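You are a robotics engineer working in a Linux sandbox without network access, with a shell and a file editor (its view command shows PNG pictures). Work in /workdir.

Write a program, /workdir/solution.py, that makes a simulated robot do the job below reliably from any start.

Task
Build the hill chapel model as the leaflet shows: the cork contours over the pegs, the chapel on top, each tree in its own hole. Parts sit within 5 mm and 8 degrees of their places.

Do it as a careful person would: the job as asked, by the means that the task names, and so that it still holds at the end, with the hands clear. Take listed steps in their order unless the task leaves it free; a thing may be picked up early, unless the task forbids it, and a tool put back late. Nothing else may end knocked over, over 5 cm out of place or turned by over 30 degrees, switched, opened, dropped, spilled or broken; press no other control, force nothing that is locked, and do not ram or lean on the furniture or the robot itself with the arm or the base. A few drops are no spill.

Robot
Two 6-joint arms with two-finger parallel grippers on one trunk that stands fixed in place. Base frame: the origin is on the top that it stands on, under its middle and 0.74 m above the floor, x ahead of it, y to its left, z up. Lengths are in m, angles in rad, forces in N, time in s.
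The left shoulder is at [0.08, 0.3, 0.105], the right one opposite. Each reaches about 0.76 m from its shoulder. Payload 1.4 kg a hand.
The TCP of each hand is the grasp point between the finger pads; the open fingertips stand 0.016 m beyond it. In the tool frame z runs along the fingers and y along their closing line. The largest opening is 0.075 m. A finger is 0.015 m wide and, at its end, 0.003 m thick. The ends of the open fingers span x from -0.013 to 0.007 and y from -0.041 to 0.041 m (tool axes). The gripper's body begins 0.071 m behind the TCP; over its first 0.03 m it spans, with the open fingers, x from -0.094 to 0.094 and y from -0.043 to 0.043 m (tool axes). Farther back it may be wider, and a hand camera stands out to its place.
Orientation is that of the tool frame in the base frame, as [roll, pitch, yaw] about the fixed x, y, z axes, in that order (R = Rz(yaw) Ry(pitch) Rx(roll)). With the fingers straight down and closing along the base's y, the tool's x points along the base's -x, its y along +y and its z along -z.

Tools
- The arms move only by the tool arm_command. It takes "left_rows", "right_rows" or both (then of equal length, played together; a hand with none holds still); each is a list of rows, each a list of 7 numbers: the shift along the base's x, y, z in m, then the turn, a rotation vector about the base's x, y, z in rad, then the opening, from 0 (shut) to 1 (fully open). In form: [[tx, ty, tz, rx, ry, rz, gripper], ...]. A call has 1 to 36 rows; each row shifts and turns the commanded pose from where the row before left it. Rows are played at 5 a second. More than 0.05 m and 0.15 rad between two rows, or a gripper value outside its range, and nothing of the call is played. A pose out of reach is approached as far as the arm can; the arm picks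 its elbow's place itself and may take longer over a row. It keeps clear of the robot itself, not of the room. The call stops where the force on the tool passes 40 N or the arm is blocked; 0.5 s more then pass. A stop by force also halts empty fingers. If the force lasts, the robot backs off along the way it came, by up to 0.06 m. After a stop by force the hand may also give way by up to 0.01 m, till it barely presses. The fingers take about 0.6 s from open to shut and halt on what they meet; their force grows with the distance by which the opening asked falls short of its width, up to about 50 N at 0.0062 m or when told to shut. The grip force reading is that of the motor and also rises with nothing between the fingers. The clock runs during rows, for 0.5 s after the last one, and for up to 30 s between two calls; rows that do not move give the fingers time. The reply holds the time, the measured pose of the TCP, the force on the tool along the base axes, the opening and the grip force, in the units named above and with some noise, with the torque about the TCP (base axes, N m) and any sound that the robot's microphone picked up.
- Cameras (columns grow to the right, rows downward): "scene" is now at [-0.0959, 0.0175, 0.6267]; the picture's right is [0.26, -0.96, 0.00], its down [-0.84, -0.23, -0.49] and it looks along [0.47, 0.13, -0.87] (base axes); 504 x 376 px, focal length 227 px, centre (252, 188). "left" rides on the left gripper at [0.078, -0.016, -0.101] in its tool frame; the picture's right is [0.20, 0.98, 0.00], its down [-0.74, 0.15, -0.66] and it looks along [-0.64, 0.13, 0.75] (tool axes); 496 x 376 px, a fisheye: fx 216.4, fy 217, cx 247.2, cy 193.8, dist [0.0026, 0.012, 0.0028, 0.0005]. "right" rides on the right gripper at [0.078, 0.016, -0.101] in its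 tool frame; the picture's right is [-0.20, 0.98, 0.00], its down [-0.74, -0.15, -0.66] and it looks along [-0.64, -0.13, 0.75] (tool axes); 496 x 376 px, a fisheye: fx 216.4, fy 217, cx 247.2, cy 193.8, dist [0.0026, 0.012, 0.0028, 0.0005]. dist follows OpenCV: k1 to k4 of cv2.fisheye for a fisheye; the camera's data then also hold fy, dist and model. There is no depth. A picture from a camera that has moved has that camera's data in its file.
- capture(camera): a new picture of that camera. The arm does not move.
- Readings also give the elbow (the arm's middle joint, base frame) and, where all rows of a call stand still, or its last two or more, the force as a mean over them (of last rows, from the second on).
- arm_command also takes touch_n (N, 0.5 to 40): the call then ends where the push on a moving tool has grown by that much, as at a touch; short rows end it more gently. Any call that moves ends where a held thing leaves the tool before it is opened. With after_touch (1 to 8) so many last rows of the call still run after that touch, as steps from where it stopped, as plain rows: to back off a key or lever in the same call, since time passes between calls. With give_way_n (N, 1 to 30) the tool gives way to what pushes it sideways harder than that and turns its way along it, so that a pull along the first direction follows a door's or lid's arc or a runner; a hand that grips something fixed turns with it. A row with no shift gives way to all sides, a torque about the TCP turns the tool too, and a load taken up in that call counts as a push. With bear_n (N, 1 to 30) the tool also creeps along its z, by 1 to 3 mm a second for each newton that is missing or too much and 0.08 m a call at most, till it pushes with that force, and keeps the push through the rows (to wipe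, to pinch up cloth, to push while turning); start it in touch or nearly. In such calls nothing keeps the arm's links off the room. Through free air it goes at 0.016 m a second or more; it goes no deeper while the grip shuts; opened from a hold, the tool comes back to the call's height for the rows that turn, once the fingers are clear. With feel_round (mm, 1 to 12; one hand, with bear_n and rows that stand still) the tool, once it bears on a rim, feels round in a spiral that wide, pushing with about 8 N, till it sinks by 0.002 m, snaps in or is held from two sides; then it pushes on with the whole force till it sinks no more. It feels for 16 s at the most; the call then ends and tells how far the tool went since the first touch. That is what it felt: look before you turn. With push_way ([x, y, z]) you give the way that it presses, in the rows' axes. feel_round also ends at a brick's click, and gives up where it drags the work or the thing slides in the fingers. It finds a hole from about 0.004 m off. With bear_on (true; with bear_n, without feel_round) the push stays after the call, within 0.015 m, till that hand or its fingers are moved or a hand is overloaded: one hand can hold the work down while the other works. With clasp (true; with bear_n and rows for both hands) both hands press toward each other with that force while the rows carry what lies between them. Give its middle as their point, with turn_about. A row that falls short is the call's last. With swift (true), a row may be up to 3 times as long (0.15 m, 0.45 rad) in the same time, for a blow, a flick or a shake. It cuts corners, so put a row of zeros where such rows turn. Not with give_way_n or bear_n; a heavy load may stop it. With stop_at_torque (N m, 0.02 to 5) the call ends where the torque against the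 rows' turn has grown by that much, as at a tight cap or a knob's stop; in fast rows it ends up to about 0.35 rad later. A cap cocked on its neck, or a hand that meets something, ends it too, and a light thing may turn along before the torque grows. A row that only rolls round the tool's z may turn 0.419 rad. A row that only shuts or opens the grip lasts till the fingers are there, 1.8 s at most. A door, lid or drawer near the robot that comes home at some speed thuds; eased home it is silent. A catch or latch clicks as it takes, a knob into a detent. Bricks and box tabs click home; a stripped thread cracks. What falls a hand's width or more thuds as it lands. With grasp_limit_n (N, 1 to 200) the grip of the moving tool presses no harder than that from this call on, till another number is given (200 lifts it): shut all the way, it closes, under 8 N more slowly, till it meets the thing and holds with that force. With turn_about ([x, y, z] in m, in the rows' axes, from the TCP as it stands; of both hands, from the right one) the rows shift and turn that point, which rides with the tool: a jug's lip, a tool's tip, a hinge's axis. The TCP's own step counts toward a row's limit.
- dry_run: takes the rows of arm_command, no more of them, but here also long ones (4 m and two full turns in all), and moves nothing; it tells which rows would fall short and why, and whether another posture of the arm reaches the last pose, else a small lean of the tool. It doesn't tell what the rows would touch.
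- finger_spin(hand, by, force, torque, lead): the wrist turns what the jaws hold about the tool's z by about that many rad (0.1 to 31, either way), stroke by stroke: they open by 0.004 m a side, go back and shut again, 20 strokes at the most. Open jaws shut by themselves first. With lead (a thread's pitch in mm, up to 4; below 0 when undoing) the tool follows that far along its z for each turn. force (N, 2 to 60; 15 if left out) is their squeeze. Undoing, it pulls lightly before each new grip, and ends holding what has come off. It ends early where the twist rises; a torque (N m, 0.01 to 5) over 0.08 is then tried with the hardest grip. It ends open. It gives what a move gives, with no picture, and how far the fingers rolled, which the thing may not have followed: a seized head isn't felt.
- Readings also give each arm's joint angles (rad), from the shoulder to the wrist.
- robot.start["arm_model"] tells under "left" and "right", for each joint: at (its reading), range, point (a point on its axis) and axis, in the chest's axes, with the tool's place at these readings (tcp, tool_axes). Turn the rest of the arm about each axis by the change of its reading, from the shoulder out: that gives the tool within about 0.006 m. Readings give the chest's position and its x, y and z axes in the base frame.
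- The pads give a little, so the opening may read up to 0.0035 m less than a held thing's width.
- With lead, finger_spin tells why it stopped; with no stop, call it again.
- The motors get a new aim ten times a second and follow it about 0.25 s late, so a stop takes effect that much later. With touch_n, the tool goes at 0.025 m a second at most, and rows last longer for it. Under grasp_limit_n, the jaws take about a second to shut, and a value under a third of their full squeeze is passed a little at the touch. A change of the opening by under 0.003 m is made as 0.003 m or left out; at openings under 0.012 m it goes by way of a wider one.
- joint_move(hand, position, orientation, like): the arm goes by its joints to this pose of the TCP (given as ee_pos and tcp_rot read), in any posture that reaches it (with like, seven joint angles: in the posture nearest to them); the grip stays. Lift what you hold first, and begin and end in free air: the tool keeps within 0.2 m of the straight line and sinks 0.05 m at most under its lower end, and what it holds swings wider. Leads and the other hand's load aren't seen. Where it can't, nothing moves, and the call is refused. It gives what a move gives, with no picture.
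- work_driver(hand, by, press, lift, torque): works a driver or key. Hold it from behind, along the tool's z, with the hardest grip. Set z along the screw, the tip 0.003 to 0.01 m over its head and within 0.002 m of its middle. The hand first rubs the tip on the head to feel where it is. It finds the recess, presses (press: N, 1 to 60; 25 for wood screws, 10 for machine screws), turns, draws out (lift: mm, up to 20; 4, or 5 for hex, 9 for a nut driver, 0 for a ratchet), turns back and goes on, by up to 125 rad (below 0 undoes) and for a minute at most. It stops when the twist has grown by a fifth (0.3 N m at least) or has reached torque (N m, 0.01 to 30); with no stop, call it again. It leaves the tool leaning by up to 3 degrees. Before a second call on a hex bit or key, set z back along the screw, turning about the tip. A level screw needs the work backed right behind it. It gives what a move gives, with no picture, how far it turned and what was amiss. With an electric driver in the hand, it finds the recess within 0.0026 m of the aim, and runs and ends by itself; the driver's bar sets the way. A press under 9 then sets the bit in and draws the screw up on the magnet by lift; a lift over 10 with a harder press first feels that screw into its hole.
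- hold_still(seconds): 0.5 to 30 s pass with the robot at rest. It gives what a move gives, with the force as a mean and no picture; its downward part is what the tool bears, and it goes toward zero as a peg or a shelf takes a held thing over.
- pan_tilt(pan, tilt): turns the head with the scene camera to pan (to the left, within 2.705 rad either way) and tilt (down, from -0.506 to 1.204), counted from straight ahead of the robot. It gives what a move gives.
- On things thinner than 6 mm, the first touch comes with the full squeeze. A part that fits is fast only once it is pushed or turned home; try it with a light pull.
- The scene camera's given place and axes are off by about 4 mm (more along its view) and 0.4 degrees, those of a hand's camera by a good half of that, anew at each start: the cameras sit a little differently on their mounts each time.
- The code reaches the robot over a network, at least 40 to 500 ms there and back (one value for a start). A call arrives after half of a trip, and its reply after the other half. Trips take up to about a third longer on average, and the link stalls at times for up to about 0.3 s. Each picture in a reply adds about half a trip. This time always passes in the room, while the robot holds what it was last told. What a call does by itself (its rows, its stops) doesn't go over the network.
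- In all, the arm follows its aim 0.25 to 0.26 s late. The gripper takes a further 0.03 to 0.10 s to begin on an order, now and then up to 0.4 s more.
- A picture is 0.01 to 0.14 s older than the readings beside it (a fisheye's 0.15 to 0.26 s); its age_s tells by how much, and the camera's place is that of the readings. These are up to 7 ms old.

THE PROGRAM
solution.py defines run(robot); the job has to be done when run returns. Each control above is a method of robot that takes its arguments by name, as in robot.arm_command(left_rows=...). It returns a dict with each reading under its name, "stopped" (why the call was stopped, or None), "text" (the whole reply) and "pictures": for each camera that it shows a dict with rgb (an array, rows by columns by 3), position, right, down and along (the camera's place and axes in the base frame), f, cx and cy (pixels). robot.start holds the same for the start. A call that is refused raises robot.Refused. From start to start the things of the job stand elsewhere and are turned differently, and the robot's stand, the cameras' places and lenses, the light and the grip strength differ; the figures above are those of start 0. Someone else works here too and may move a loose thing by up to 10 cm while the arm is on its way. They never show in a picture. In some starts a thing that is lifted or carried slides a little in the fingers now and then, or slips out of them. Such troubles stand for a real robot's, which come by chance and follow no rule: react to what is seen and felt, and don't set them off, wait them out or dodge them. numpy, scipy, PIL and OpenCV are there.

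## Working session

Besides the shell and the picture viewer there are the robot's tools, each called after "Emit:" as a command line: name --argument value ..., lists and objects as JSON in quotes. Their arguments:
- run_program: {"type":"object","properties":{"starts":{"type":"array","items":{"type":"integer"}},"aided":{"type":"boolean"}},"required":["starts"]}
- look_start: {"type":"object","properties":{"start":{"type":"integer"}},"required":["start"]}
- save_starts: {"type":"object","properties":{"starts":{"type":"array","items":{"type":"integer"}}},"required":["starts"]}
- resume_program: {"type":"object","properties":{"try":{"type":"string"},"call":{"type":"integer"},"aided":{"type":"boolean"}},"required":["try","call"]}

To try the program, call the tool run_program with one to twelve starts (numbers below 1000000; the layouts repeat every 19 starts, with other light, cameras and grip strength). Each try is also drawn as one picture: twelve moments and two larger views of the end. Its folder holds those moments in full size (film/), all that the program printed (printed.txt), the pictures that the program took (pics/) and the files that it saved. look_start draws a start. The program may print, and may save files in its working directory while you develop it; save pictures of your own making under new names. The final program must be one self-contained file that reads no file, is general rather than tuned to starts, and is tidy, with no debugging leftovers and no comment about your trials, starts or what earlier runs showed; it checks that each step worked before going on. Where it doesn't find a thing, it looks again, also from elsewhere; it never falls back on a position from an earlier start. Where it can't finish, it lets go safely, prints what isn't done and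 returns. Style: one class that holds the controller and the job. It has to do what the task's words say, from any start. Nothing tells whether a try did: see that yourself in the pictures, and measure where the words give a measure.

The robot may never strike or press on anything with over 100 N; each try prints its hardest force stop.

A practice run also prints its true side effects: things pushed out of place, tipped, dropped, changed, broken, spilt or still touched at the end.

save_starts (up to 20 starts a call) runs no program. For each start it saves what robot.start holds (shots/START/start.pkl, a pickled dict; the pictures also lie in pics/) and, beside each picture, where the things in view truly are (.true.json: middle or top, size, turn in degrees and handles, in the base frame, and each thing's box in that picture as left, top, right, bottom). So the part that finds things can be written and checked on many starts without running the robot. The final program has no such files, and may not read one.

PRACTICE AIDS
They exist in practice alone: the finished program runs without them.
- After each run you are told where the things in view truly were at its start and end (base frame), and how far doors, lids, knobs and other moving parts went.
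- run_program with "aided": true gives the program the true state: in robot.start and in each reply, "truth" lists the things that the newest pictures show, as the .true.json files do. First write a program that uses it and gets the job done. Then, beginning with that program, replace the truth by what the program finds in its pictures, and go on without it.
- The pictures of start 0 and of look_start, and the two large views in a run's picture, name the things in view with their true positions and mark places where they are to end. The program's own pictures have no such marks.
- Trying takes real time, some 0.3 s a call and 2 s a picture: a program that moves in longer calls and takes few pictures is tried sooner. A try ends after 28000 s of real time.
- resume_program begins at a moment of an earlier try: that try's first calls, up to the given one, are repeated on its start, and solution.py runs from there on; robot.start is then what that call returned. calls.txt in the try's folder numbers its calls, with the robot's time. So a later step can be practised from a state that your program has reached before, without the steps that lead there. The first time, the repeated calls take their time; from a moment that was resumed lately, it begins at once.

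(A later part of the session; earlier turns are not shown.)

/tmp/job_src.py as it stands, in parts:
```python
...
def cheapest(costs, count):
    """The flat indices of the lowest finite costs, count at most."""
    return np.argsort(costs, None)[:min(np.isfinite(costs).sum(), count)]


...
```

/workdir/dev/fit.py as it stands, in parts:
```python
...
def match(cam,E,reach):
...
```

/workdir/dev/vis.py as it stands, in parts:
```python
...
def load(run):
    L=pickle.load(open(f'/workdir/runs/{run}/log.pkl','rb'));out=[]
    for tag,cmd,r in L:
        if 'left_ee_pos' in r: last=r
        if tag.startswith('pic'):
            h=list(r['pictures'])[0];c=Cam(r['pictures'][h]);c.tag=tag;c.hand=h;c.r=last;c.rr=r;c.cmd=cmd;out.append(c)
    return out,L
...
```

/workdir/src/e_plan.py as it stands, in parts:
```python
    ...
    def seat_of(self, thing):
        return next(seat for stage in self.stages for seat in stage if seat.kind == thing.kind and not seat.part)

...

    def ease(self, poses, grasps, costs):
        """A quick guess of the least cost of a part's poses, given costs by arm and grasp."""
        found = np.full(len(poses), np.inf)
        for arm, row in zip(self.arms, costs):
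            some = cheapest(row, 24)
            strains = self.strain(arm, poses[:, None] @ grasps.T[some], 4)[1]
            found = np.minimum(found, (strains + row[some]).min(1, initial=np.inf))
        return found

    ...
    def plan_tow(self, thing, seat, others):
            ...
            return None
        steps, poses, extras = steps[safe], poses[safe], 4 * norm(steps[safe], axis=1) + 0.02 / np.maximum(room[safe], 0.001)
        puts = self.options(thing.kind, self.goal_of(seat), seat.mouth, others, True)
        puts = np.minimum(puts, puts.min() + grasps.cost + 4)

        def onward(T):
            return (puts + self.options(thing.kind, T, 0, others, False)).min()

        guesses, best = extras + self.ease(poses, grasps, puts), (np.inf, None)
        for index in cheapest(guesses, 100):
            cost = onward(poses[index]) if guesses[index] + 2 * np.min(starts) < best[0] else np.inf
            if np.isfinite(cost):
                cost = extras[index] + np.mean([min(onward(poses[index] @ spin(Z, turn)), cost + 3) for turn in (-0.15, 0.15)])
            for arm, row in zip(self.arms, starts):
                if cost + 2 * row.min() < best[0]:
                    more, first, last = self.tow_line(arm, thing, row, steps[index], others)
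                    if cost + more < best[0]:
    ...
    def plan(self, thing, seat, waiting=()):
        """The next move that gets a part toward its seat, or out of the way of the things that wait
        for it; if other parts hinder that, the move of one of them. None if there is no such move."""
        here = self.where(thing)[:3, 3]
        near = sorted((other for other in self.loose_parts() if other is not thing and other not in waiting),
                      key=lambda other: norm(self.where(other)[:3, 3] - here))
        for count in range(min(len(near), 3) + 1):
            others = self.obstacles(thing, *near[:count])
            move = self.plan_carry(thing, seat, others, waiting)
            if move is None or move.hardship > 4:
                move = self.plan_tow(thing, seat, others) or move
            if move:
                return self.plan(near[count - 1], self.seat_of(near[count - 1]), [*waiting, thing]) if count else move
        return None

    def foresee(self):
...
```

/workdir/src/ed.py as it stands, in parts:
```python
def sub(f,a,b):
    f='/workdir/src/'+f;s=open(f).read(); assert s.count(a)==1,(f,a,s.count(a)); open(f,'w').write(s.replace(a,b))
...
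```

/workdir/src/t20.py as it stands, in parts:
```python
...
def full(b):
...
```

```bash
cd /workdir/src; cat f_job.py dbg.py x2.py ed.py ev.py m.py
```

```text
    # ----------------------------------------------------------------------------------- handling

    def approach(self, arm, thing, grasp):
        """Bring the open hand over a part, following it if it has been moved. Gives the tool's pose
        in the part's frame, or None."""
        for _ in range(3):
            depth = self.depth_of(thing)
            cost, turn = self.ways(arm, thing.kind, grasp, self.where(thing), depth, self.obstacles(thing), False, 0.3)
            tool = self.where(thing) @ turn[0] @ grasp.T[0]
            hover = self.readings_for(arm, backed_off(tool, rise(depth), RETREAT))
            if np.isinf(cost[0]) or not self.travel(arm, hover, grasp.width[0] + 2 * grasp.play[0]):
                return None
            self.look(arm.camera, thing)
            if thing not in self.sure_things():
                return None
            if (abs(between(tool, self.where(thing) @ turn[0] @ grasp.T[0])) < 3 * BOUNDS).all():
                return turn[0] @ grasp.T[0]
        return None

    def take(self, arm, thing, grasp):
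        """Pick a part up; true if it is in the hand."""
        hold, lift = self.approach(arm, thing, grasp), rise(self.depth_of(thing))
        if hold is None:
            return False
        pads, weights = 0.01 * Z, np.array([1, 1, 1, 0.05, 0.05, 0.03])
        near = self.glide(arm, [backed_off(self.where(thing) @ hold, lift, 0)])
        before = self.where(thing) @ hold
        self.look(arm.camera, thing)
        tool = self.where(thing) @ hold
        near = near and thing.sure and (abs(between(before, tool)) < 2 * BOUNDS).all()
        if near and self.settle(arm, backed_off(tool, lift, 0), pads, weights, 0.002, 2) < 0.004 and self.glide(arm, [tool]):
            if self.settle(arm, tool, pads, weights, 0.0015, 2) < 0.004 and self.drive(arm, [], grip=0):
                if -0.006 < arm.opening - grasp.width[0] < 0.004:
                    # The pads centre the part and turn it square to themselves.
                    drift = between(np.eye(4), self.relative(thing, arm) @ hold) * (1, 0, 1, 0.5, 1, 0.5)
                    self.put_node(thing, arm, nudged(np.eye(4), drift) @ inverse(hold), 1.5 * SLIDE)
                    arm.held, arm.width = thing, arm.opening
                    tool = self.where(arm)
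                    self.glide(arm, [backed_off(tool, lift, 0), backed_off(tool, lift, RETREAT)], free=False)
                    return self.holds(arm)
                self.loosen(thing, JOLT * (FLAT if thing.parent is None else 1))
        self.withdraw(arm, grasp.width[0] + 2 * grasp.play[0], lift)
        self.look(arm.camera, thing)
        return False

    def holds(self, arm):
        """Whether the hand still holds its part; one that has slipped out counts as lost."""
        if arm.held and arm.opening < arm.width - 0.007:
            thing, arm.held = arm.held, None
            self.put_node(thing, None, self.where(thing), JOLT)
            thing.sure = False
        return bool(arm.held)

    def withdraw(self, arm, opening, lift):
        """Open the fingers and draw them back."""
        self.drive(arm, [], grip=opening)
        tool = self.where(arm)
        self.glide(arm, [backed_off(tool, lift, 0), backed_off(tool, lift, RETREAT)], free=False)

    def watch(self, arm, slide=1.0):
        """Look at a held part, which may have slid; true if it is still held and seen."""
        if self.holds(arm):
            self.loosen(arm.held, slide * SLIDE)
            self.look(arm.camera, arm.held)
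        return self.holds(arm) and arm.held.sure

    def carry(self, arm, grasp, goal, mouth):
        """Bring the held part over the pose that the function goal gives. Gives how it is to be
        turned and lifted against that pose, or None."""
        thing = arm.held
        for _ in range(4):
            hold = Record(**{**vars(grasp), "T": self.relative(arm, thing)[None]})
            cost, variant = self.ways(arm, thing.kind, hold, goal(), mouth, self.obstacles(), True, 0)
            turn = pose(variant[0, :3, :3])
            tool = goal() @ turn @ hold.T[0]
            if np.isinf(cost[0]):
                return None
            arrived = self.travel(arm, self.readings_for(arm, backed_off(tool, rise(mouth), RETREAT)))
            if not self.watch(arm, 2):
                return None
            if not self.board.sure and not self.find(self.board):
                return None
            if arrived and (abs(between(tool, goal() @ turn @ self.relative(arm, thing))) < 2 * BOUNDS).all():
                return turn, variant[0, 2, 3]
        return None

    def lower(self, arm, goal, mouth, drop):
        """Line the held part up over the pose that goal gives and bring it down; true once it is on."""
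        thing = arm.held

        def steer(height, z_weight, tolerance, tries, **options):
            weights = np.array([1, 1, z_weight, 0.03, 0.03, 0.03 * (thing.kind not in TREES) + 0.003])
            return self.settle(arm, tool(height), self.relative(thing, arm)[:3, 3], weights, tolerance, tries, **options)

        def tool(height):
            return goal() @ shift(z=height) @ self.relative(arm, thing)

        def sink(height, forces):
            self.glide(arm, [tool(height - 0.003)], 0.008, free=False)
            for force in forces:
                if between(tool(height), self.where(arm))[2] > 0.0025:
                    self.shove(arm, tool(height), self.relative(thing, arm)[:3, 3], force)

        for _ in range(4):
            self.glide(arm, [tool(mouth + 0.007)])
            if not self.watch(arm):
                return False
            if not mouth:
                steer(0.003, 1, 0.0015, 2)
                steer(0, 1, 0.001, 1, free=False)
                return True
            steer(mouth + 0.003, 0.5, 0.001, 2)
            if not self.watch(arm, 0.3):
                return False
            steer(mouth + 0.0025, 0.4, 0.0007, 4)
            steer(mouth - 0.004, 0.4, 0, 1, free=False)
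            sink(max(mouth - 0.012, 0), (4, 8))
            self.loosen(self.board, FLAT * BOUNDS / 4)
            self.loosen(arm, 2 * DRIFT)
            if not self.watch(arm):
                return False
            offset = misfit(thing.kind, self.where(thing), goal())
            if mouth - offset[2] > max(0.004, 1.5 * norm(offset[:2])) and norm(offset[3:5]) < 0.15:
                if offset[2] > drop + 0.004:
                    sink(drop, (5, 10, 15))
                self.loosen(self.board, FLAT * BOUNDS / 3)
                return True
            self.glide(arm, [backed_off(self.where(arm), mouth + 0.007 - offset[2], 0)], free=False)
        return False

    def put(self, arm, grasp, seat, spot):
        """Put the held part on its seat, or on the table if a spot is given; true once it is let go."""
        thing, mouth = arm.held, seat.mouth if spot is None else 0

        def goal():
            return self.goal_of(seat) if spot is None else spot

        how = self.carry(arm, grasp, goal, mouth)
        if how is None or not self.lower(arm, lambda: goal() @ how[0], mouth, how[1]):
            return False
        offset = misfit(thing.kind, self.where(thing), goal())
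        if spot is None:
            self.put_node(thing, self.board, seat.T @ how[0] @ shift(z=np.clip(offset[2], 0, mouth)), BOUNDS / 3)
        else:
            self.put_node(thing, None, shift(*offset[:2]) @ spot @ how[0], FLAT * BOUNDS / 2)
        arm.held = None
        self.withdraw(arm, grasp.width[0] + RELEASE * grasp.play[0], rise(mouth) - max(offset[2], 0))
        if spot is None:
            self.inspect(arm, thing, seat)
        return True

    def inspect(self, arm, thing, seat):
        """See how far down a part has come on its peg or in its hole."""
        data = self.robot.capture(camera=arm.name)["pictures"][arm.name]
        turned, trials = pose(thing.T[:3, :3], seat.T[:3, 3]), []
        sigmas = np.array([0.0006, 0.0006, 0.002, 0.025, 0.025, 0.015])
        self.note_motion(arm, given_pose(data) @ inverse(arm.camera.T))
        for height in np.arange(0, thing.T[2, 3] - seat.T[2, 3] + 0.005, 0.005):
            self.put_node(thing, self.board, turned @ shift(z=height), sigmas)
            trials.append((self.fit(data, arm.camera, self.sure_things(), self.spread).pic.share[thing.name], -height))
        self.put_node(thing, self.board, turned @ shift(z=-max(trials)[1]), sigmas)
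        self.absorb(data, arm.camera, thing)

    def press(self, thing, seat):
        """Push a contour that hangs on the pegs down, with a finger on either side of them."""
        goal, others = self.goal_of(seat), self.obstacles(thing)
        costs = np.array([self.ways(arm, thing.kind, PRESSES, goal, 0.02, others, False, 0.5)[0] for arm in self.arms])
        number, way = np.unravel_index(costs.argmin(), costs.shape)
        arm, tool, lift = self.arms[number], goal @ PRESSES.T[way], rise(seat.mouth)
        if np.isfinite(costs.min()) and self.travel(arm, self.readings_for(arm, backed_off(tool, lift, 0.02)), PRESSES.width[way]):
            self.look(arm.camera)
            if thing in self.sure_things():
                tool = self.goal_of(seat) @ PRESSES.T[way]
                self.glide(arm, [backed_off(tool, lift, 0)])
                self.glide(arm, [backed_off(tool, -0.002, 0)], 0.008, free=False)
                self.shove(arm, tool, 0.016 * Z, 12)
                self.glide(arm, [backed_off(tool, lift, 0), backed_off(tool, lift, 0.02)], free=False)
                self.loosen(self.board, FLAT * BOUNDS / 3)
                self.inspect(arm, thing, seat)

    def set_aside(self, arm, grasp, seat):
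        """Get rid of a held part that can't go on its seat as it is held."""
        thing, others = arm.held, self.obstacles()
        hold = Record(**{**vars(grasp), "T": self.relative(arm, thing)[None]})
        takes = np.array([[0 if other is arm else np.inf] for other in self.arms])
        puts = self.options(thing.kind, self.goal_of(seat), seat.mouth, others, True)
        spot = self.relay(thing, hold, takes, puts, others)[1]
        if spot is not None:
            self.put(arm, grasp, seat, spot)

    # ------------------------------------------------------------------------------------ the job

    def nearest_arm(self, point):
        return min(self.arms, key=lambda arm: norm(self.where(arm.parent)[:3, 3] - point))

    def find(self, thing):
        """Look for a thing in the last picture, then from the hands, outward from where it was."""
        pics = [self.look(self.scene)]
        if self.search(thing, pics):
            return True
        last = thing if thing.T is not None else self.board
        centre = self.where(last)[:2, 3] if last.T is not None else GRID[self.table].mean(0)
        targets = GRID[::10, ::10][self.table[::10, ::10]]
        for turn in (0.7, -0.7, 0) * 4:
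            if not len(targets):
                break
            target = targets[norm(targets - centre, axis=1).argmin()]
            targets = targets[norm(targets - target, axis=1) > 0.1]
            holding = [arm for arm in self.arms if arm.held]
            pic = self.view((holding or [self.nearest_arm(np.r_[target, 0])])[0], np.r_[target, 0.02], turn)
            pics += [pic] if pic else []
            if pic and self.search(thing, pics[-3:]):
                return True
        return False

    def survey(self):
        """Find the table and the large things from the head, then the small ones from a hand."""
        def scene(data):
            pic = picture(data)
            pic.blockers = self.robot_solids()
            prepare_search(pic, pic.blockers)
            return pic

        pics = [scene(self.robot.start["pictures"]["scene"])]
        for arm in self.arms:
            self.drive(arm, [arm.parked], 0.04)
        data = self.robot.capture(camera="scene")["pictures"]["scene"]
        pics.append(scene(data))
        self.table, self.bare = table_cells(pics)
        for name, x in RACK_ROW.items():
            self.put_node(self.things[name], self.rack, shift(x, 0, 0.004), [0.0005, 0.0005, 0.0005, 0.02, 0.02, 0])
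        for name in ("baseboard", "leaflet", *OUTLINES, "rack"):
            self.search(self.things[name], pics)
        pics = [self.absorb(data, self.scene)]
        for thing, turn in ((self.board, 0), (self.rack, 0.7), (self.rack, -0.7)):
            if thing.sure or self.find(thing):
                target = apply(self.where(thing), thing.shape.middle[None])[0]
                pics.append(self.view(self.nearest_arm(self.where(self.board)[:3, 3]), target, turn))
        for thing in self.things.values():
            if not thing.sure and not self.search(thing, [pic for pic in pics if pic]) and thing.kind != "leaflet":
                self.find(thing)
            if thing.sure and thing.kind in GRASPS:
                flat = apply(self.relative(thing, None), thing.shape.corners)
                footprint = cv2.fillConvexPoly(np.zeros(self.bare.shape, np.uint8), cv2.convexHull(np.int32(np.c_[cells_at(flat)[::-1]])), 1)
                self.bare |= self.table & (cv2.dilate(footprint, np.ones((9, 9))) > 0)

    def mount(self, thing, seat):
        """Get a part onto its seat; true once it is seen to sit there."""
        for _ in range(9):
            if not all(needed.sure or self.find(needed) for needed in (self.board, thing.parent or thing, thing)):
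                return False
            offset = misfit(thing.kind, self.where(thing), self.goal_of(seat))
            if (abs(offset) < BOUNDS * np.repeat([1, 1 + (thing.kind in TREES)], 3)).all():
                if thing.kind not in TREES:
                    self.put_node(thing, self.board, pose(thing.T[:3, :3], seat.T[:3, 3]), SNUG)
                seat.part = thing
                return True
            if thing.kind in OUTLINES and self.depth_of(thing) > 0.004:
                self.press(thing, seat)
                continue
            plan = self.plan(thing, seat)
            if plan is None:
                return False
            arm, grasp, spot = plan
            if self.take(arm, thing, grasp) and not self.put(arm, grasp, seat, spot) and self.holds(arm):
                self.set_aside(arm, grasp, seat)
                if arm.held:
                    return False
        return False

    def build(self):
        self.survey()
        for stage in self.stages:
            for _ in stage:
                if not self.mount(*self.choose([seat for seat in stage if not seat.part])):
                    print("Not done:", ", ".join(seat.name for step in self.stages for seat in step if not seat.part))
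                    return
        for arm in self.arms:
            self.park(arm)


import pickle, time, traceback, os
np.set_printoptions(precision=1, suppress=True, linewidth=200)
LOG = open("log.txt", "w", buffering=1)


def short(n): return n.replace('model ', '').replace(' cork contour', '').replace('chapel ', '').replace('hill ', '')
def md(s): return ' '.join('%.1f' % v for v in np.r_[s[:3] * 1e3, np.degrees(s[3:])])


class Recorder:
    def __init__(s, robot):
        s.robot, s.start, s.Refused, s.log, s.n = robot, robot.start, robot.Refused, [("start", {}, s.strip(robot.start))], 0
        s.last = robot.start; s.wall = {}; s.t0 = time.time(); s.c0 = time.process_time(); s.depth = 0; s.time = robot.start.get('time', 0)

    def say(s, *a): print('%3d %5.0f' % (s.n, s.time) + '  ' * s.depth, *a, file=LOG)

    def strip(s, r):
        r = dict(r)
        r["pictures"] = {k: {a: b for a, b in p.items() if a != "rgb"} for k, p in (r.get("pictures") or {}).items()}
        return r

    def __getattr__(s, name):
        def call(**kw):
            t0 = time.time(); r = getattr(s.robot, name)(**kw); s.wall[name] = s.wall.get(name, 0) + time.time() - t0
            s.n += 1; s.time = r.get('time', s.time)
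            s.log.append((name, kw, s.strip(r)))
            s.last = r
            if r.get("stopped"): s.say("STOPPED", r["stopped"])
            if 'sound' in r.get('text', '').lower(): s.say('SOUND', [l for l in r['text'].split('\n') if 'sound' in l.lower()])
            return r
        return call

    def save(s):
        print('wall', round(time.time() - s.t0), 'sim', round(s.time), 'cpu', round(time.process_time() - s.c0), 'calls', s.n)
        pickle.dump(s.log, open("log.pkl", "wb"))


def traced(name):
    def method(s, *a, **k):
        R = s.robot
        R.say(name, *[x.name for x in a if hasattr(x, 'name')]); R.depth += 1
        try: r = getattr(ChapelBuilder, name)(s, *a, **k)
        finally: R.depth -= 1
        if r is None or r is False: R.say(name, '->', r)
        return r
    return method


class Traced(ChapelBuilder):
    for _n in 'take put carry lower press set_aside find survey tow'.split(): locals()[_n] = traced(_n)
    focus = None

    def mount(s, thing, seat):
        s.focus = thing, seat; s.dump()
        r = traced('mount')(s, thing, seat)
        return r

    def dump(s):
        pickle.dump({k: v for k, v in vars(s).items() if k not in ('robot', 'latest')}, open('state%03d.pkl' % s.robot.n, 'wb'))

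    def lower(s, *a):
        s.dump()
        return traced('lower')(s, *a)

    def plan(s, thing, seat):
        r = super().plan(thing, seat)
        if r: T = r[1].T[0]; s.robot.say('plan', r[0].name, 'at', T[:3, 3] * 1e3, 'z', T[:3, 2], 'spot', None if r[2] is None else r[2][:2, 3] * 1e3)
        else: s.robot.say('NO PLAN')
        return r

    def search(s, thing, pics):
        r = super().search(thing, pics)
        s.robot.say('search', thing.name, r and md(between(np.eye(4), s.where(thing))))
        return r

    def settle(s, arm, T, point, weights, *a, **k):
        e = lambda: md(between(T @ shift(*point), s.where(arm) @ shift(*point)))
        before, n = e(), s.robot.n
        r = super().settle(arm, T, point, weights, *a, **k)
        s.robot.say('settle', before, '=>', e(), 'n', s.robot.n - n, 'F', np.array(s.robot.last.get(arm.name + '_contact_force', 0)).round())
        return r

    def glide(s, arm, poses, *a, **k):
        r = super().glide(arm, poses, *a, **k)
        s.robot.say('glide', md(between(poses[-1], s.where(arm))), 'F', np.array(s.robot.last[arm.name + '_contact_force']).round(), 'open %.1f' % (arm.opening * 1e3))
        return r

    def shove(s, arm, T, point, force):
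        super().shove(arm, T, point, force)
        s.robot.say('shove', force, md(between(T, s.where(arm))), 'F', np.array(s.robot.log[-2][2].get(arm.name + '_contact_force', 0)).round())

    def travel(s, arm, goal, *a, **k):
        r = super().travel(arm, goal, *a, **k)
        s.robot.say('travel', arm.name, r, goal * 57.3, 'err', (arm.q - goal) * 1e3)
        return r

    def absorb(s, data, camera, wanted=None):
        sure = s.sure_things(); thing = s.focus and s.focus[0]
        rel = lambda: inverse(s.where(camera.parent)) @ s.where(thing)
        before = rel() if thing and thing.T is not None else None; B = s.relative(s.board, camera.parent) if s.board.sure else None
        pic = super().absorb(data, camera, wanted)
        out = ['look %.2f' % (sum(pic.found.values()) / max(1, sum(pic.expected.values())))]
        out += ['%s %d/%d' % (n, pic.found[n], pic.expected[n]) for n in pic.found if (thing and n == thing.name) or (pic.expected[n] > 15 and pic.share[n] < .6)]
        out += ['LOST ' + t.name for t in sure if not t.sure]
        if before is not None:
            out += ['| upd', md(between(before, rel()))]
            if thing.parent is not None and thing.parent is not s.rack and s.board.sure:
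                off = misfit(thing.kind, s.where(thing), s.goal_of(s.focus[1]))
                if norm(off[:2]) < .01: out += ['| off', md(off)]
        s.robot.say(*out)
        im = cv2.resize((255 * (pic.rgb / 255.) ** .75).astype(np.uint8)[:, :, ::-1], None, fx=2, fy=2, interpolation=cv2.INTER_CUBIC)
        for u, x, n in zip((pic.edges.pixel + .5) * 2 - .5, pic.errors, pic.edges.noise):
            cv2.circle(im, tuple(np.round(u * 16).astype(int).tolist()), 16, (255, 0, 0) if np.isnan(x) else (0, 255, 0) if abs(x) < 2 * n else (0, 0, 255), -1, cv2.LINE_AA, 4)
        cv2.imwrite('fit%03d.jpg' % s.robot.n, im)
        return pic


def run(robot):
    R = Recorder(robot)
    try:
        Traced(R).build()
    except Exception:
        traceback.print_exc(file=LOG); print(traceback.format_exc()[-400:])
    finally:
        R.save()
def sub(f,a,b):
    f='/workdir/src/'+f;s=open(f).read(); assert s.count(a)==1,(f,a,s.count(a)); open(f,'w').write(s.replace(a,b))
def span(f,a,z,b):
    """replace from a up to (not including) z; z=None: to the end"""
    f='/workdir/src/'+f;s=open(f).read(); assert s.count(a)==1,(f,a,s.count(a)); i=s.index(a); j=s.index(z,i) if z else len(s); open(f,'w').write(s[:i]+b+s[j:])
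import sys,re,glob
# events in the logs of a run
for f in sorted(glob.glob(f'/workdir/runs/{sys.argv[1]}*/log.txt'),key=lambda f:int(re.findall(r'start(\d+)',f)[0])):
    out=[];part=''
    for l in open(f):
        w=l.split()
        if len(w)<3 or not w[0].isdigit(): out.append(l.strip()[:100]);continue
        n,k=w[0],w[2]
        if k=='mount' and w[3]!='->': part=' '.join(w[3:5]) if w[4].isdigit() else w[3];continue
        e=None
        if k=='STOPPED': e='SLIP' if 'left the tool' in l else 'STOP '+l.split('):')[-1].strip()[:40]
        elif k=='SOUND': e=l.split('SOUND')[1].strip()[:50]
        elif 'LOST' in l: e=' '.join(re.findall(r'LOST \w+(?: \d)?(?= )',l+' '))
        elif k=='NO': e='NOPLAN'
        elif len(w)>3 and w[3]=='->' and k in('take','carry','lower','find','tow','travel'): e=k+'!'
        elif k=='travel' and w[4]=='False': e='travel!'
        elif k in('press','set_aside','tow','shift_aside') and w[3]!='->': e=k
        elif k=='plan' and 'None' not in l: e='relay'
        elif k=='look' and 'upd' in l:
            u=[float(x) for x in l.split('upd')[1].split()[:6]]
            if max(map(abs,u[:3]))>9 or max(map(abs,u[3:]))>9: e='upd(%s)'%' '.join('%.0f'%x for x in u)
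        if e:
            if part: out.append('['+part+']');part=''
            out.append(n+':'+e)
    print(f.split('/')[-2],' '.join(out)[:int(sys.argv[2]) if sys.argv[2:] else 900])
import sys,glob,cv2
sys.path.insert(0,'/workdir/dev')
from mont import mont
# usage: m.py out cols scale run n n n [run n n]
out,cols,scale=sys.argv[1],int(sys.argv[2]),float(sys.argv[3]);ims=[];crop=None
for a in sys.argv[4:]:
    if ',' in a: crop=list(map(int,a.split(',')))
    elif '_' in a or '/' in a: run=a if '/' in a else '/workdir/runs/'+a
    else:
        im=cv2.imread('%s/fit%03d.jpg'%(run,int(a)))
        if crop: im=im[crop[1]:crop[3],crop[0]:crop[2]]
        im=cv2.resize(im,None,fx=scale,fy=scale,interpolation=cv2.INTER_AREA if scale<1 else cv2.INTER_CUBIC);cv2.putText(im,a,(5,20),0,.7,(255,255,255),2);ims.append(im)
mont(ims,cols,1,f'/workdir/v/{out}.png')
```

```bash
cd /workdir/src; cat t20.py t3.py t_fake.py tools.py; ls /workdir/runs | tail -30; ls /workdir/shots; df -h /workdir | tail -1
```

```text
from t4 import *
def full(b):
    m=b.bare.copy();pts=[np.argwhere(b.table)]
    for t in b.sure_things():
        flat=apply(b.where(t),t.shape.corners);pts.append(np.c_[cells_at(flat)])
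    b.table=cv2.dilate(cv2.fillConvexPoly(np.zeros(m.shape,np.uint8),cv2.convexHull(np.int32(np.vstack(pts)[:,::-1])),1),np.ones((5,5)))>0
    for t in b.sure_things():
        if t.kind in GRASPS:
            flat=apply(b.where(t),t.shape.corners);f=cv2.fillConvexPoly(np.zeros(m.shape,np.uint8),cv2.convexHull(np.int32(np.c_[cells_at(flat)[::-1]])),1);m|=b.table&(cv2.dilate(f,np.ones((9,9)))>0)
    b.bare=m
def through(b,ims,label):
    line=[]
    def do(m):
        t=m.thing;T=b.where(t)
        if m.tow:
            U=T@m.tow.end;q=b.readings_for(m.arm,np.array([T@m.grasp.T[0],T@m.tow.tool]));line.append('TOW %s %s %s turn %.0f q %s'%(t.name,m.arm.name,(U-T)[:2,3].round(3),yaw_of(m.tow.end),(q*57.3).round().astype(int).tolist()))
            ex=[Record(shape=t.shape,T=U,col=(0,0,255))]+[Record(shape=s.shape,T=s.T,col=(255,0,0)) for k in q for s in b.arm_solids(m.arm,k,0)[:3]]
            im=top(b,extra=ex);cv2.putText(im,label,(5,20),0,.7,(0,0,255));ims.append(im);b.put_node(t,None,U,FLAT*.001)
        elif m.spot is not None: line.append('%s>%s(%.1f)'%(t.name,m.spot[:2,3].round(2),m.hardship));b.put_node(t,None,m.spot,FLAT*.001)
        else: b.put_node(t,b.board,m.seat.T,SNUG);m.seat.part=t
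    for _ in range(3):
        m=b.foresee()
        if m: line.append('early');do(m)
    for st in b.stages[:-1]:
        for _ in st:
            t,seat=b.choose([s for s in st if not s.part])
            for k in range(7):
                t0=time.time();m=b.plan(t,seat)
                if time.time()-t0>8: line.append('%.0fs'%(time.time()-t0))
                if m is None: line.append(t.name+' NOPLAN');break
                do(m)
                if seat.part: break
            b.put_node(t,b.board,seat.T,SNUG);seat.part=t
    return line
if __name__=='__main__':
  ims=[]
  for i in map(int,sys.argv[2:]):
    b,U=setup(i);full(b);t0=time.time()
    print(i,' | '.join(through(b,ims,str(i))),'%.0fs'%(time.time()-t0),flush=True)
  if ims: mont(ims,3,1,f'/workdir/v/{sys.argv[1]}.png')
from tools import *
def setup(i):
    S=start_of(i);b=ChapelBuilder(Record(start=S));U=true_poses(truth_of(i))
    for n,T in U.items(): b.put_node(b.things[n],None,T,FLAT*.001)
    if 'rack' in U:
        for n,x in RACK_ROW.items(): b.put_node(b.things[n],b.rack,shift(x,0,.004),FLAT*.001)
    p=picture(S['pictures']['scene']);p.blockers=b.robot_solids();prepare_search(p,p.blockers);b.table,b.bare=table_cells([p])
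    for a in b.arms: a.q=a.parked;a.causes[:]=0
    return b,U
from tools import *
class Fake:
    """Kinematic stand-in with a renderer, to catch logic errors."""
    Refused=Exception
    def __init__(s,i,events=()):
        S=start_of(i);s.S=S;s.U=true_poses(truth_of(i));s.b=b=ChapelBuilder(Record(start=S));s.rng=np.random.default_rng(i)
        p=picture(S['pictures']['scene']);prepare_search(p,b.robot_solids());s.table=table_cells([p])[0]
        s.cmd={a.name:b.where(a) for a in b.arms};s.held={};s.t=0;s.cam={a.name:a.camera.T for a in b.arms};s.cam['scene']=given_pose(S['pictures']['scene'])
        s.events=list(events);s.n=0
        s.start=s.reply();s.start['pictures']={c:s.render(c) for c in s.cam}
    def reply(s):
        r=dict(stopped=None,time=s.t,text='')
        for a in s.b.arms:
            T=s.b.where(a);h=a.name
            r.update({h+'_ee_pos':T[:3,3],h+'_tcp_rot':Rotation.from_matrix(T[:3,:3]).as_euler('xyz'),h+'_opening':a.opening,h+'_contact_force':np.zeros(3)})
        return r
    def render(s,c):
        p=dict(s.S['pictures'][c]);T=s.cam[c] if c=='scene' else s.b.where([a for a in s.b.arms if a.name==c][0])@s.cam[c]
        p.update(position=T[:3,3],right=T[:3,0],down=T[:3,1],along=T[:3,2]);pic=picture(p);H,W=pic.rgb.shape[:2]
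        d=rays(pic,np.stack(np.meshgrid(np.arange(W),np.arange(H)),-1).reshape(-1,2)*1.)
        sol=[Record(shape=SHAPES[n.split()[0]],T=U) for n,U in s.U.items()]
        rob=s.b.robot_solids() if c=='scene' else [x for a in s.b.arms for x in (s.b.arm_solids(a,a.q,a.opening)[:2] if a.name==c else s.b.arm_solids(a,a.q,a.opening))]
        depth,col=cast(sol+rob,T[:3,3],d)
        fl=T[:3,3]+d*(T[2,3]/np.maximum(-d[:,2:],1e-3));col[np.isinf(depth)&~s.table[cells_at(fl)]]=(70,65,58)
        p['rgb']=np.clip(cv2.GaussianBlur(col.reshape(H,W,3),(0,0),.7)*.9+s.rng.normal(0,1,(H,W,3)),0,255).astype(np.uint8);return p
    def capture(s,camera): s.t+=.4;return dict(pictures={camera:s.render(camera)})
    def arm_command(s,**kw):
        s.n+=1
        for a in s.b.arms:
            rows=kw.get(a.name+'_rows',[]);assert len(rows)<=36
            for w in rows:
                assert norm(w[:3])<=.05 and norm(w[3:6])<=.15 and 0<=w[6]<=1,w
                s.cmd[a.name]=nudged(s.cmd[a.name],np.array(w));c=joint_angles(inverse(a.parent.T)@s.cmd[a.name]);assert leeway(c)>-.06,c
                FRICTION=friction_lags(a.q);f=FRICTION+s.rng.normal(0,.001,6);q=np.where(abs(c-a.q)>FRICTION*.9,np.clip(a.q,c-f,c+f),a.q);old=s.b.where(a);a.q=q;T=s.b.where(a);s.t+=.2
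                if a.name in s.held:
                    n,rel=s.held[a.name];s.U[n]=T@rel
                    if w[6]*.075>a.opening: s.drop(n);del s.held[a.name];a.opening=w[6]*.075
                elif w[6]==0 and a.opening>.01:
                    a.opening=0
                    for n,U in s.U.items():
                        G=GRASPS.get(n.split()[0])
                        if G is None: continue
                        e=norm((U@likenesses(n.split()[0])[:,None]@G.T)[...,:3,3]-T[:3,3],axis=-1).min(0)
                        if e.min()<.005:
                            a.opening=G.width[e.argmin()]-.002;rel=inverse(T)@U;rel[1,3]-=(rel@G.T[e.argmin()])[1,3]*(n.split()[0] not in TREES);s.held[a.name]=n,rel;break
                else:
                    a.opening=w[6]*.075
                    tip=apply(T,.016*Z[None])[0];was=apply(old,.016*Z[None])[0]
                    for n in OUTLINES:
                        l=apply(inverse(s.U[n]),was[None])[0]
                        if a.opening<.01 and l[2]<.009 and tip[2]<.009 and abs(l[:2]).max()<.018: s.U[n]=shift(*(tip-was)[:2])@s.U[n]
        s.t+=.7
        for e in s.events: e(s)
        return s.reply()
    def drop(s,n):
        k=n.split()[0]
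        for st in stages():
            for seat in st:
                G=s.U['baseboard']@seat.T
                if seat.kind==k:
                    o=misfit(k,s.U[n],G)
                    if norm(o[:2])<.003: s.U[n]=pose(max(G@likenesses(k),key=lambda A:A[:3,0]@s.U[n][:3,0])[:3,:3],G[:3,3]);return
        s.U[n]=shift(*s.U[n][:2,3])@spin(Z,np.radians(yaw_of(s.U[n])))
if __name__=='__main__':
    i=int(sys.argv[1]);os.makedirs(f'/tmp/f{i}',exist_ok=True);src=open('dbg.py').read()+open('x2.py').read();os.chdir(f'/tmp/f{i}');os.system('rm -f *');exec(compile(src,'/workdir/src/dbg.py','exec'));run(Fake(i))
import sys,pickle,json,glob,time,os
sys.path.insert(0,'/workdir/dev')
from mont import mont
PARTS=sorted(glob.glob('/workdir/src/[a-f]_*.py'))
def source(): return ''.join(open(p).read() for p in PARTS)
open('/tmp/job_src.py','w').write(source())
exec(compile(source(),'/tmp/job_src.py','exec'))
np.set_printoptions(precision=4,suppress=True,linewidth=170)
def gam(a,g=.75): return (255*(a/255.)**g).astype(np.uint8)[:,:,::-1].copy()
def short(n): return n.replace('model ','').replace(' cork contour','').replace('chapel ','').replace('hill ','')
def truth_of(i):
    t={}
    for f in sorted(glob.glob(f'/workdir/shots/{i}/**/*.true.json',recursive=True)):
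        j=json.load(open(f));j=j['things'] if isinstance(j,dict) else j
        for x in j: t[(x['name'],tuple(x['centre']))]=x
    return list(t.values())
def true_poses(th):
    out={};trees=[]
    for t in th:
        n=short(t['name'])
        if n not in SHAPES: continue
        T=spin(Z,np.radians(t['yaw']));m=SHAPES[n].middle*[1,1,0] if n!='leaflet' else np.zeros(3)
        T[:3,3]=np.r_[t['centre'][:2],t['foot_top_z'][0]]-T[:3,:3]@m
        if n in('spruce','birch'): trees.append((t['centre'][0],n,T))
        else: out[n]=T
    trees.sort(key=lambda a:a[0])
    if len(trees)>=4 and [t[1] for t in trees[:4]]==['spruce','birch','spruce','spruce']:
        d=trees[3][2][:3,3]-trees[0][2][:3,3];R=shift(*trees[2][2][:2,3])@spin(Z,np.arctan2(d[1],d[0]));out['rack']=R
        for n,x in RACK_ROW.items(): out[n]=R@shift(x,0,.004)
    return out
def yaw_of(T): return np.degrees(np.arctan2(T[1,0],T[0,0]))
def err(name,T,U):
    f=360/FOLDS.get(name.split()[0],1);m=SHAPES[name.split()[0]].middle[None]
    return np.r_[(apply(T,m)-apply(U,m))[0]*1e3,(yaw_of(T)-yaw_of(U)+f/2)%f-f/2]
def draw(pic,scale=2):
    im=cv2.resize(gam(pic.rgb),None,fx=scale,fy=scale,interpolation=cv2.INTER_CUBIC)
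    for u,x,n in zip((pic.edges.pixel+.5)*scale-.5,pic.errors,pic.edges.noise):
        cv2.circle(im,tuple(np.round(u*16).astype(int)),8*scale//1,(255,0,0) if np.isnan(x) else (0,255,0) if abs(x)<2*n else (0,0,255),-1,cv2.LINE_AA,4)
    return im
def wire(pic,solids,scale=2,im=None,col=(0,255,255)):
    if im is None: im=cv2.resize(gam(pic.rgb),None,fx=scale,fy=scale,interpolation=cv2.INTER_CUBIC)
    for s in solids:
        for p in s.shape.pieces:
          for q in (p,*p.holes):
            P=along(apply(s.T,q.starts),apply(s.T,q.ends),np.full(len(q.starts),12))[0];u=project(pic,P).reshape(-1,12,2)
            for l in u:
                if in_frame(pic,l).any() and abs(l).max()<2000: cv2.polylines(im,[np.round(((l+.5)*scale-.5)*16).astype(np.int32)],False,col,1,cv2.LINE_AA,4)
    return im
def start_of(i): return pickle.load(open(f'/workdir/shots/{i}/start.pkl','rb'))
def load_log(run):
    d=glob.glob(f'/workdir/runs/{run}*')[0];L=pickle.load(open(d+'/log.pkl','rb'))
    files=sorted([f for f in glob.glob(d+'/pics/*.png') if not os.path.basename(f).startswith('000_')],key=lambda f:int(os.path.basename(f).split('_')[0]))
    for n,(name,kw,r) in enumerate(L):
        for cam,p in r['pictures'].items():
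            f=f'{d}/pics/000_{cam}.png' if n==0 else files.pop(0)
            assert f.endswith(cam+'.png'),(f,cam,n)
            p['rgb']=cv2.imread(f)[:,:,::-1].copy()
    return L
def all_truth(L):
    t={}
    for _,_,r in L:
        for x in r.get('truth',[]): t[(x['name'],tuple(x['centre']))]=x
    return list(t.values())
def replay_survey(run,known=None):
    L=load_log(run);b=ChapelBuilder(Record(start=L[0][2]));U=true_poses(all_truth(L));pics=[]
    for n,T in U.items():
        if known is None or n in known: b.put_node(b.things[n],None,T,FLAT*np.repeat([.002,.02],3))
    for name,kw,r in L[1:]:
        if name=='capture':
            c=kw['camera'];cam=b.scene if c=='scene' else [a for a in b.arms if a.name==c][0].camera
            pics.append(b.absorb(r['pictures'][c],cam))
        else: b.read(r)
    return b,U,pics
def md(s): return ' '.join('%.1f' % v for v in np.r_[s[:3] * 1e3, np.degrees(s[3:])])
def restore(run,n):
    b=ChapelBuilder.__new__(ChapelBuilder);vars(b).update(pickle.load(open(f'/workdir/runs/{run}/state{n:03d}.pkl','rb')));return b
def replay(b,L,a,z,hook=None):
    for n in range(a+1,z+1):
        name,kw,r=L[n]
        if name=='capture':
            c=kw['camera'];cam=b.scene if c=='scene' else [a for a in b.arms if a.name==c][0].camera
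            if c!='scene' and cam.parent.held: b.loosen(cam.parent.held,SLIDE)
            pic=b.absorb(r['pictures'][c],cam)
            if hook: hook(n,pic,r)
        else: b.read(r)
003_start1
004_start0
005_start0
006_start0
007_start0
007_start1
007_start14
008_start2
009_start4
010_start0
010_start2
010_start3
011_start0
012_start0
013_start0
013_start2
013_start5
014_start10
014_start12
014_start16
014_start17
014_start19
014_start21
014_start25
014_start26
014_start27
014_start6
014_start7
014_start8
015_start0
0
1
10
11
12
13
14
15
16
17
18
2
3
4
5
6
7
8
9
/dev/vda        252G  3.0G   79G   4% /
```

View /workdir/start0/pics/000_scene.png

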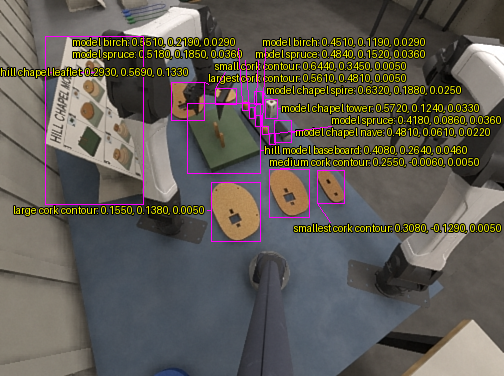

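```bash
cd /workdir/src; export OMP_NUM_THREADS=1; cp -r /workdir/src /workdir/bak/src03; python3 - <<'E'
from ed import *
sub('e_plan.py','''    def ease(self, poses, grasps, costs):
        """A quick guess of the least cost of a part's poses, given costs by arm and grasp."""
        found = np.full(len(poses), np.inf)
        for arm, row in zip(self.arms, costs):
            some = cheapest(row, 24)
''','''    def ease(self, poses, grasps, costs, count=24):
        """A quick guess of the least cost of a part's poses, given costs by arm and grasp."""
        found = np.full(len(poses), np.inf)
        for arm, row in zip(self.arms, costs):
            some = cheapest(row, count)
''')
sub('e_plan.py','self.ease(poses, grasps, puts), (np.inf, None)','self.ease(poses, grasps, puts, len(grasps.T)), (np.inf, None)')
sub('e_plan.py','''            if move:
                return self.plan(near[count - 1], self.seat_of(near[count - 1]), [*waiting, thing]) if count else move
        return None
''','''            if move and count:
                moves = (self.plan(other, self.seat_of(other), [*waiting, thing]) for other in near[count - 1::-1])
                return next(filter(None, moves), None)
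            if move:
                return move
        return None
''')
E
time python3 t20.py c25 14 1
```

```text
14 early | spire>[0.26 0.14](0.9) | TOW largest right [-0.057  0.089] turn -14 q [[20, 69, 41, 22, 8, -97], [32, 66, 47, 18, -1, -90]] | largest>[0.38 0.16](1.7) | medium>[ 0.22 -0.05](1.0) | TOW small right [-0.037  0.02 ] turn -5 q [[8, 63, 47, 31, -20, -67], [11, 58, 53, 39, -18, -62]] | smallest>[ 0.19 -0.1 ](2.2) 17s
1 small>[0.41 0.09](1.8) | TOW largest right [-0.013 -0.154] turn 57 q [[19, 67, 44, 20, -7, 96], [3, 61, 51, 25, 5, 85]] | TOW largest right [ 0.014 -0.086] turn 27 q [[12, 58, 57, 17, -4, -42], [2, 62, 49, 21, 3, -48]] | largest>[0.24 0.12](1.9) | medium>[ 0.22 -0.08](1.0) | smallest>[ 0.26 -0.08](0.9) 16s
real	0m33.864s
user	0m33.527s
sys	0m0.235s
```

```bash
cd /workdir/src; export OMP_NUM_THREADS=1; python3 ev.py 014 420; python3 - <<'E'
import pickle,glob,collections,re
c=collections.Counter();ex={}
for f in glob.glob('/workdir/runs/01[345]*/log.pkl'):
    L=pickle.load(open(f,'rb'))
    for n,(name,kw,r) in enumerate(L):
        for l in r.get('text','').split('\n'):
            k=re.sub(r'-?\d+(\.\d+)?','#',l)[:230]
            if re.match(r'(left|right)_|time|chest|head',k): continue
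            c[k]+=1;ex.setdefault(k,(f.split('/')[-2],n,l))
for k,v in c.most_common(40): print(v,ex[k][:2],ex[k][2][:330])
E
```

```text
014_start6 [small] 73:relay 104:LOST nave [smallest] 112:relay [nave] 162:take! [tower] 183:relay
014_start7 [small] 101:LOST nave [nave] 146:NOPLAN
014_start8 [small] 75:relay [smallest] 115:relay 143:SLIP 143:travel! 143:carry! [nave] 166:relay
014_start10 [small] 73:relay [smallest] 121:upd(11 -2 -0 0 2 2) [spire] 189:LOST spire 189:take!
014_start12 [medium] 66:LOST nave [smallest] 98:relay [nave] 144:relay
014_start16 [largest] 13:LOST largest 16:take! [smallest] 115:relay
014_start17 [large] 36:LOST large LOST nave 39:take! 51:take! 60:take! 69:take! 78:take! 87:take! 96:take! 105:take!
014_start19 [medium] 73:LOST nave [smallest] 100:relay 103:upd(2 13 1 -4 -2 1) [nave] 141:LOST nave 141:take! 142:relay [tower] 193:take!
014_start21 [small] 76:relay [smallest] 119:upd(-11 1 5 -0 -2 -1) 129:LOST spruce 3 [tower] 170:relay 175:LOST tower 178:take! 179:relay 183:LOST tower 186:take! 187:relay 191:LOST tower 194:take! 195:relay 199:LOST tower 202:take! 203:relay 207:LOST tower 210:take! 211:relay 215:LOST tower 218:take! 219:relay 223:LOST tower 226:take! 227:relay 231:LOST tower 234:take! 235:relay 239:LOST tower 242:take!
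014_start25 [medium] 77:LOST nave [small] 81:relay [smallest] 120:relay [tower] 185:relay 189:LOST tower 192:take! 193:relay 195:upd(0 1 1 -12 -0 -25) 195:take! 195:relay 208:LOST tower 208:carry! 208:set_aside 210:carry!
014_start26 [small] 88:LOST nave
014_start27 [small] 81:relay [smallest] 121:relay 124:upd(2 13 -0 -0 -1 1) 126:LOST smallest 129:take! [nave] 151:relay
2525 ('014_start6', 1) left joints allow a turn about the tool's z of: [2.269, -2.269]
1278 ('014_start6', 3) taken
480 ('014_start6', 2) right joints allow a turn about the tool's z of: [2.269, -2.269]
2 ('014_start8', 143) stopped in row 7 (left hand): the held thing left the tool; the commanded pose is now the measured one
1 ('014_start17', 35) left hand out of reach, approached as far as the arm can: row 3 (row 3: the arm would meet the robot's body; short by 0.009 m and 0.0 rad)
1 ('014_start8', 143) heard: thud
```

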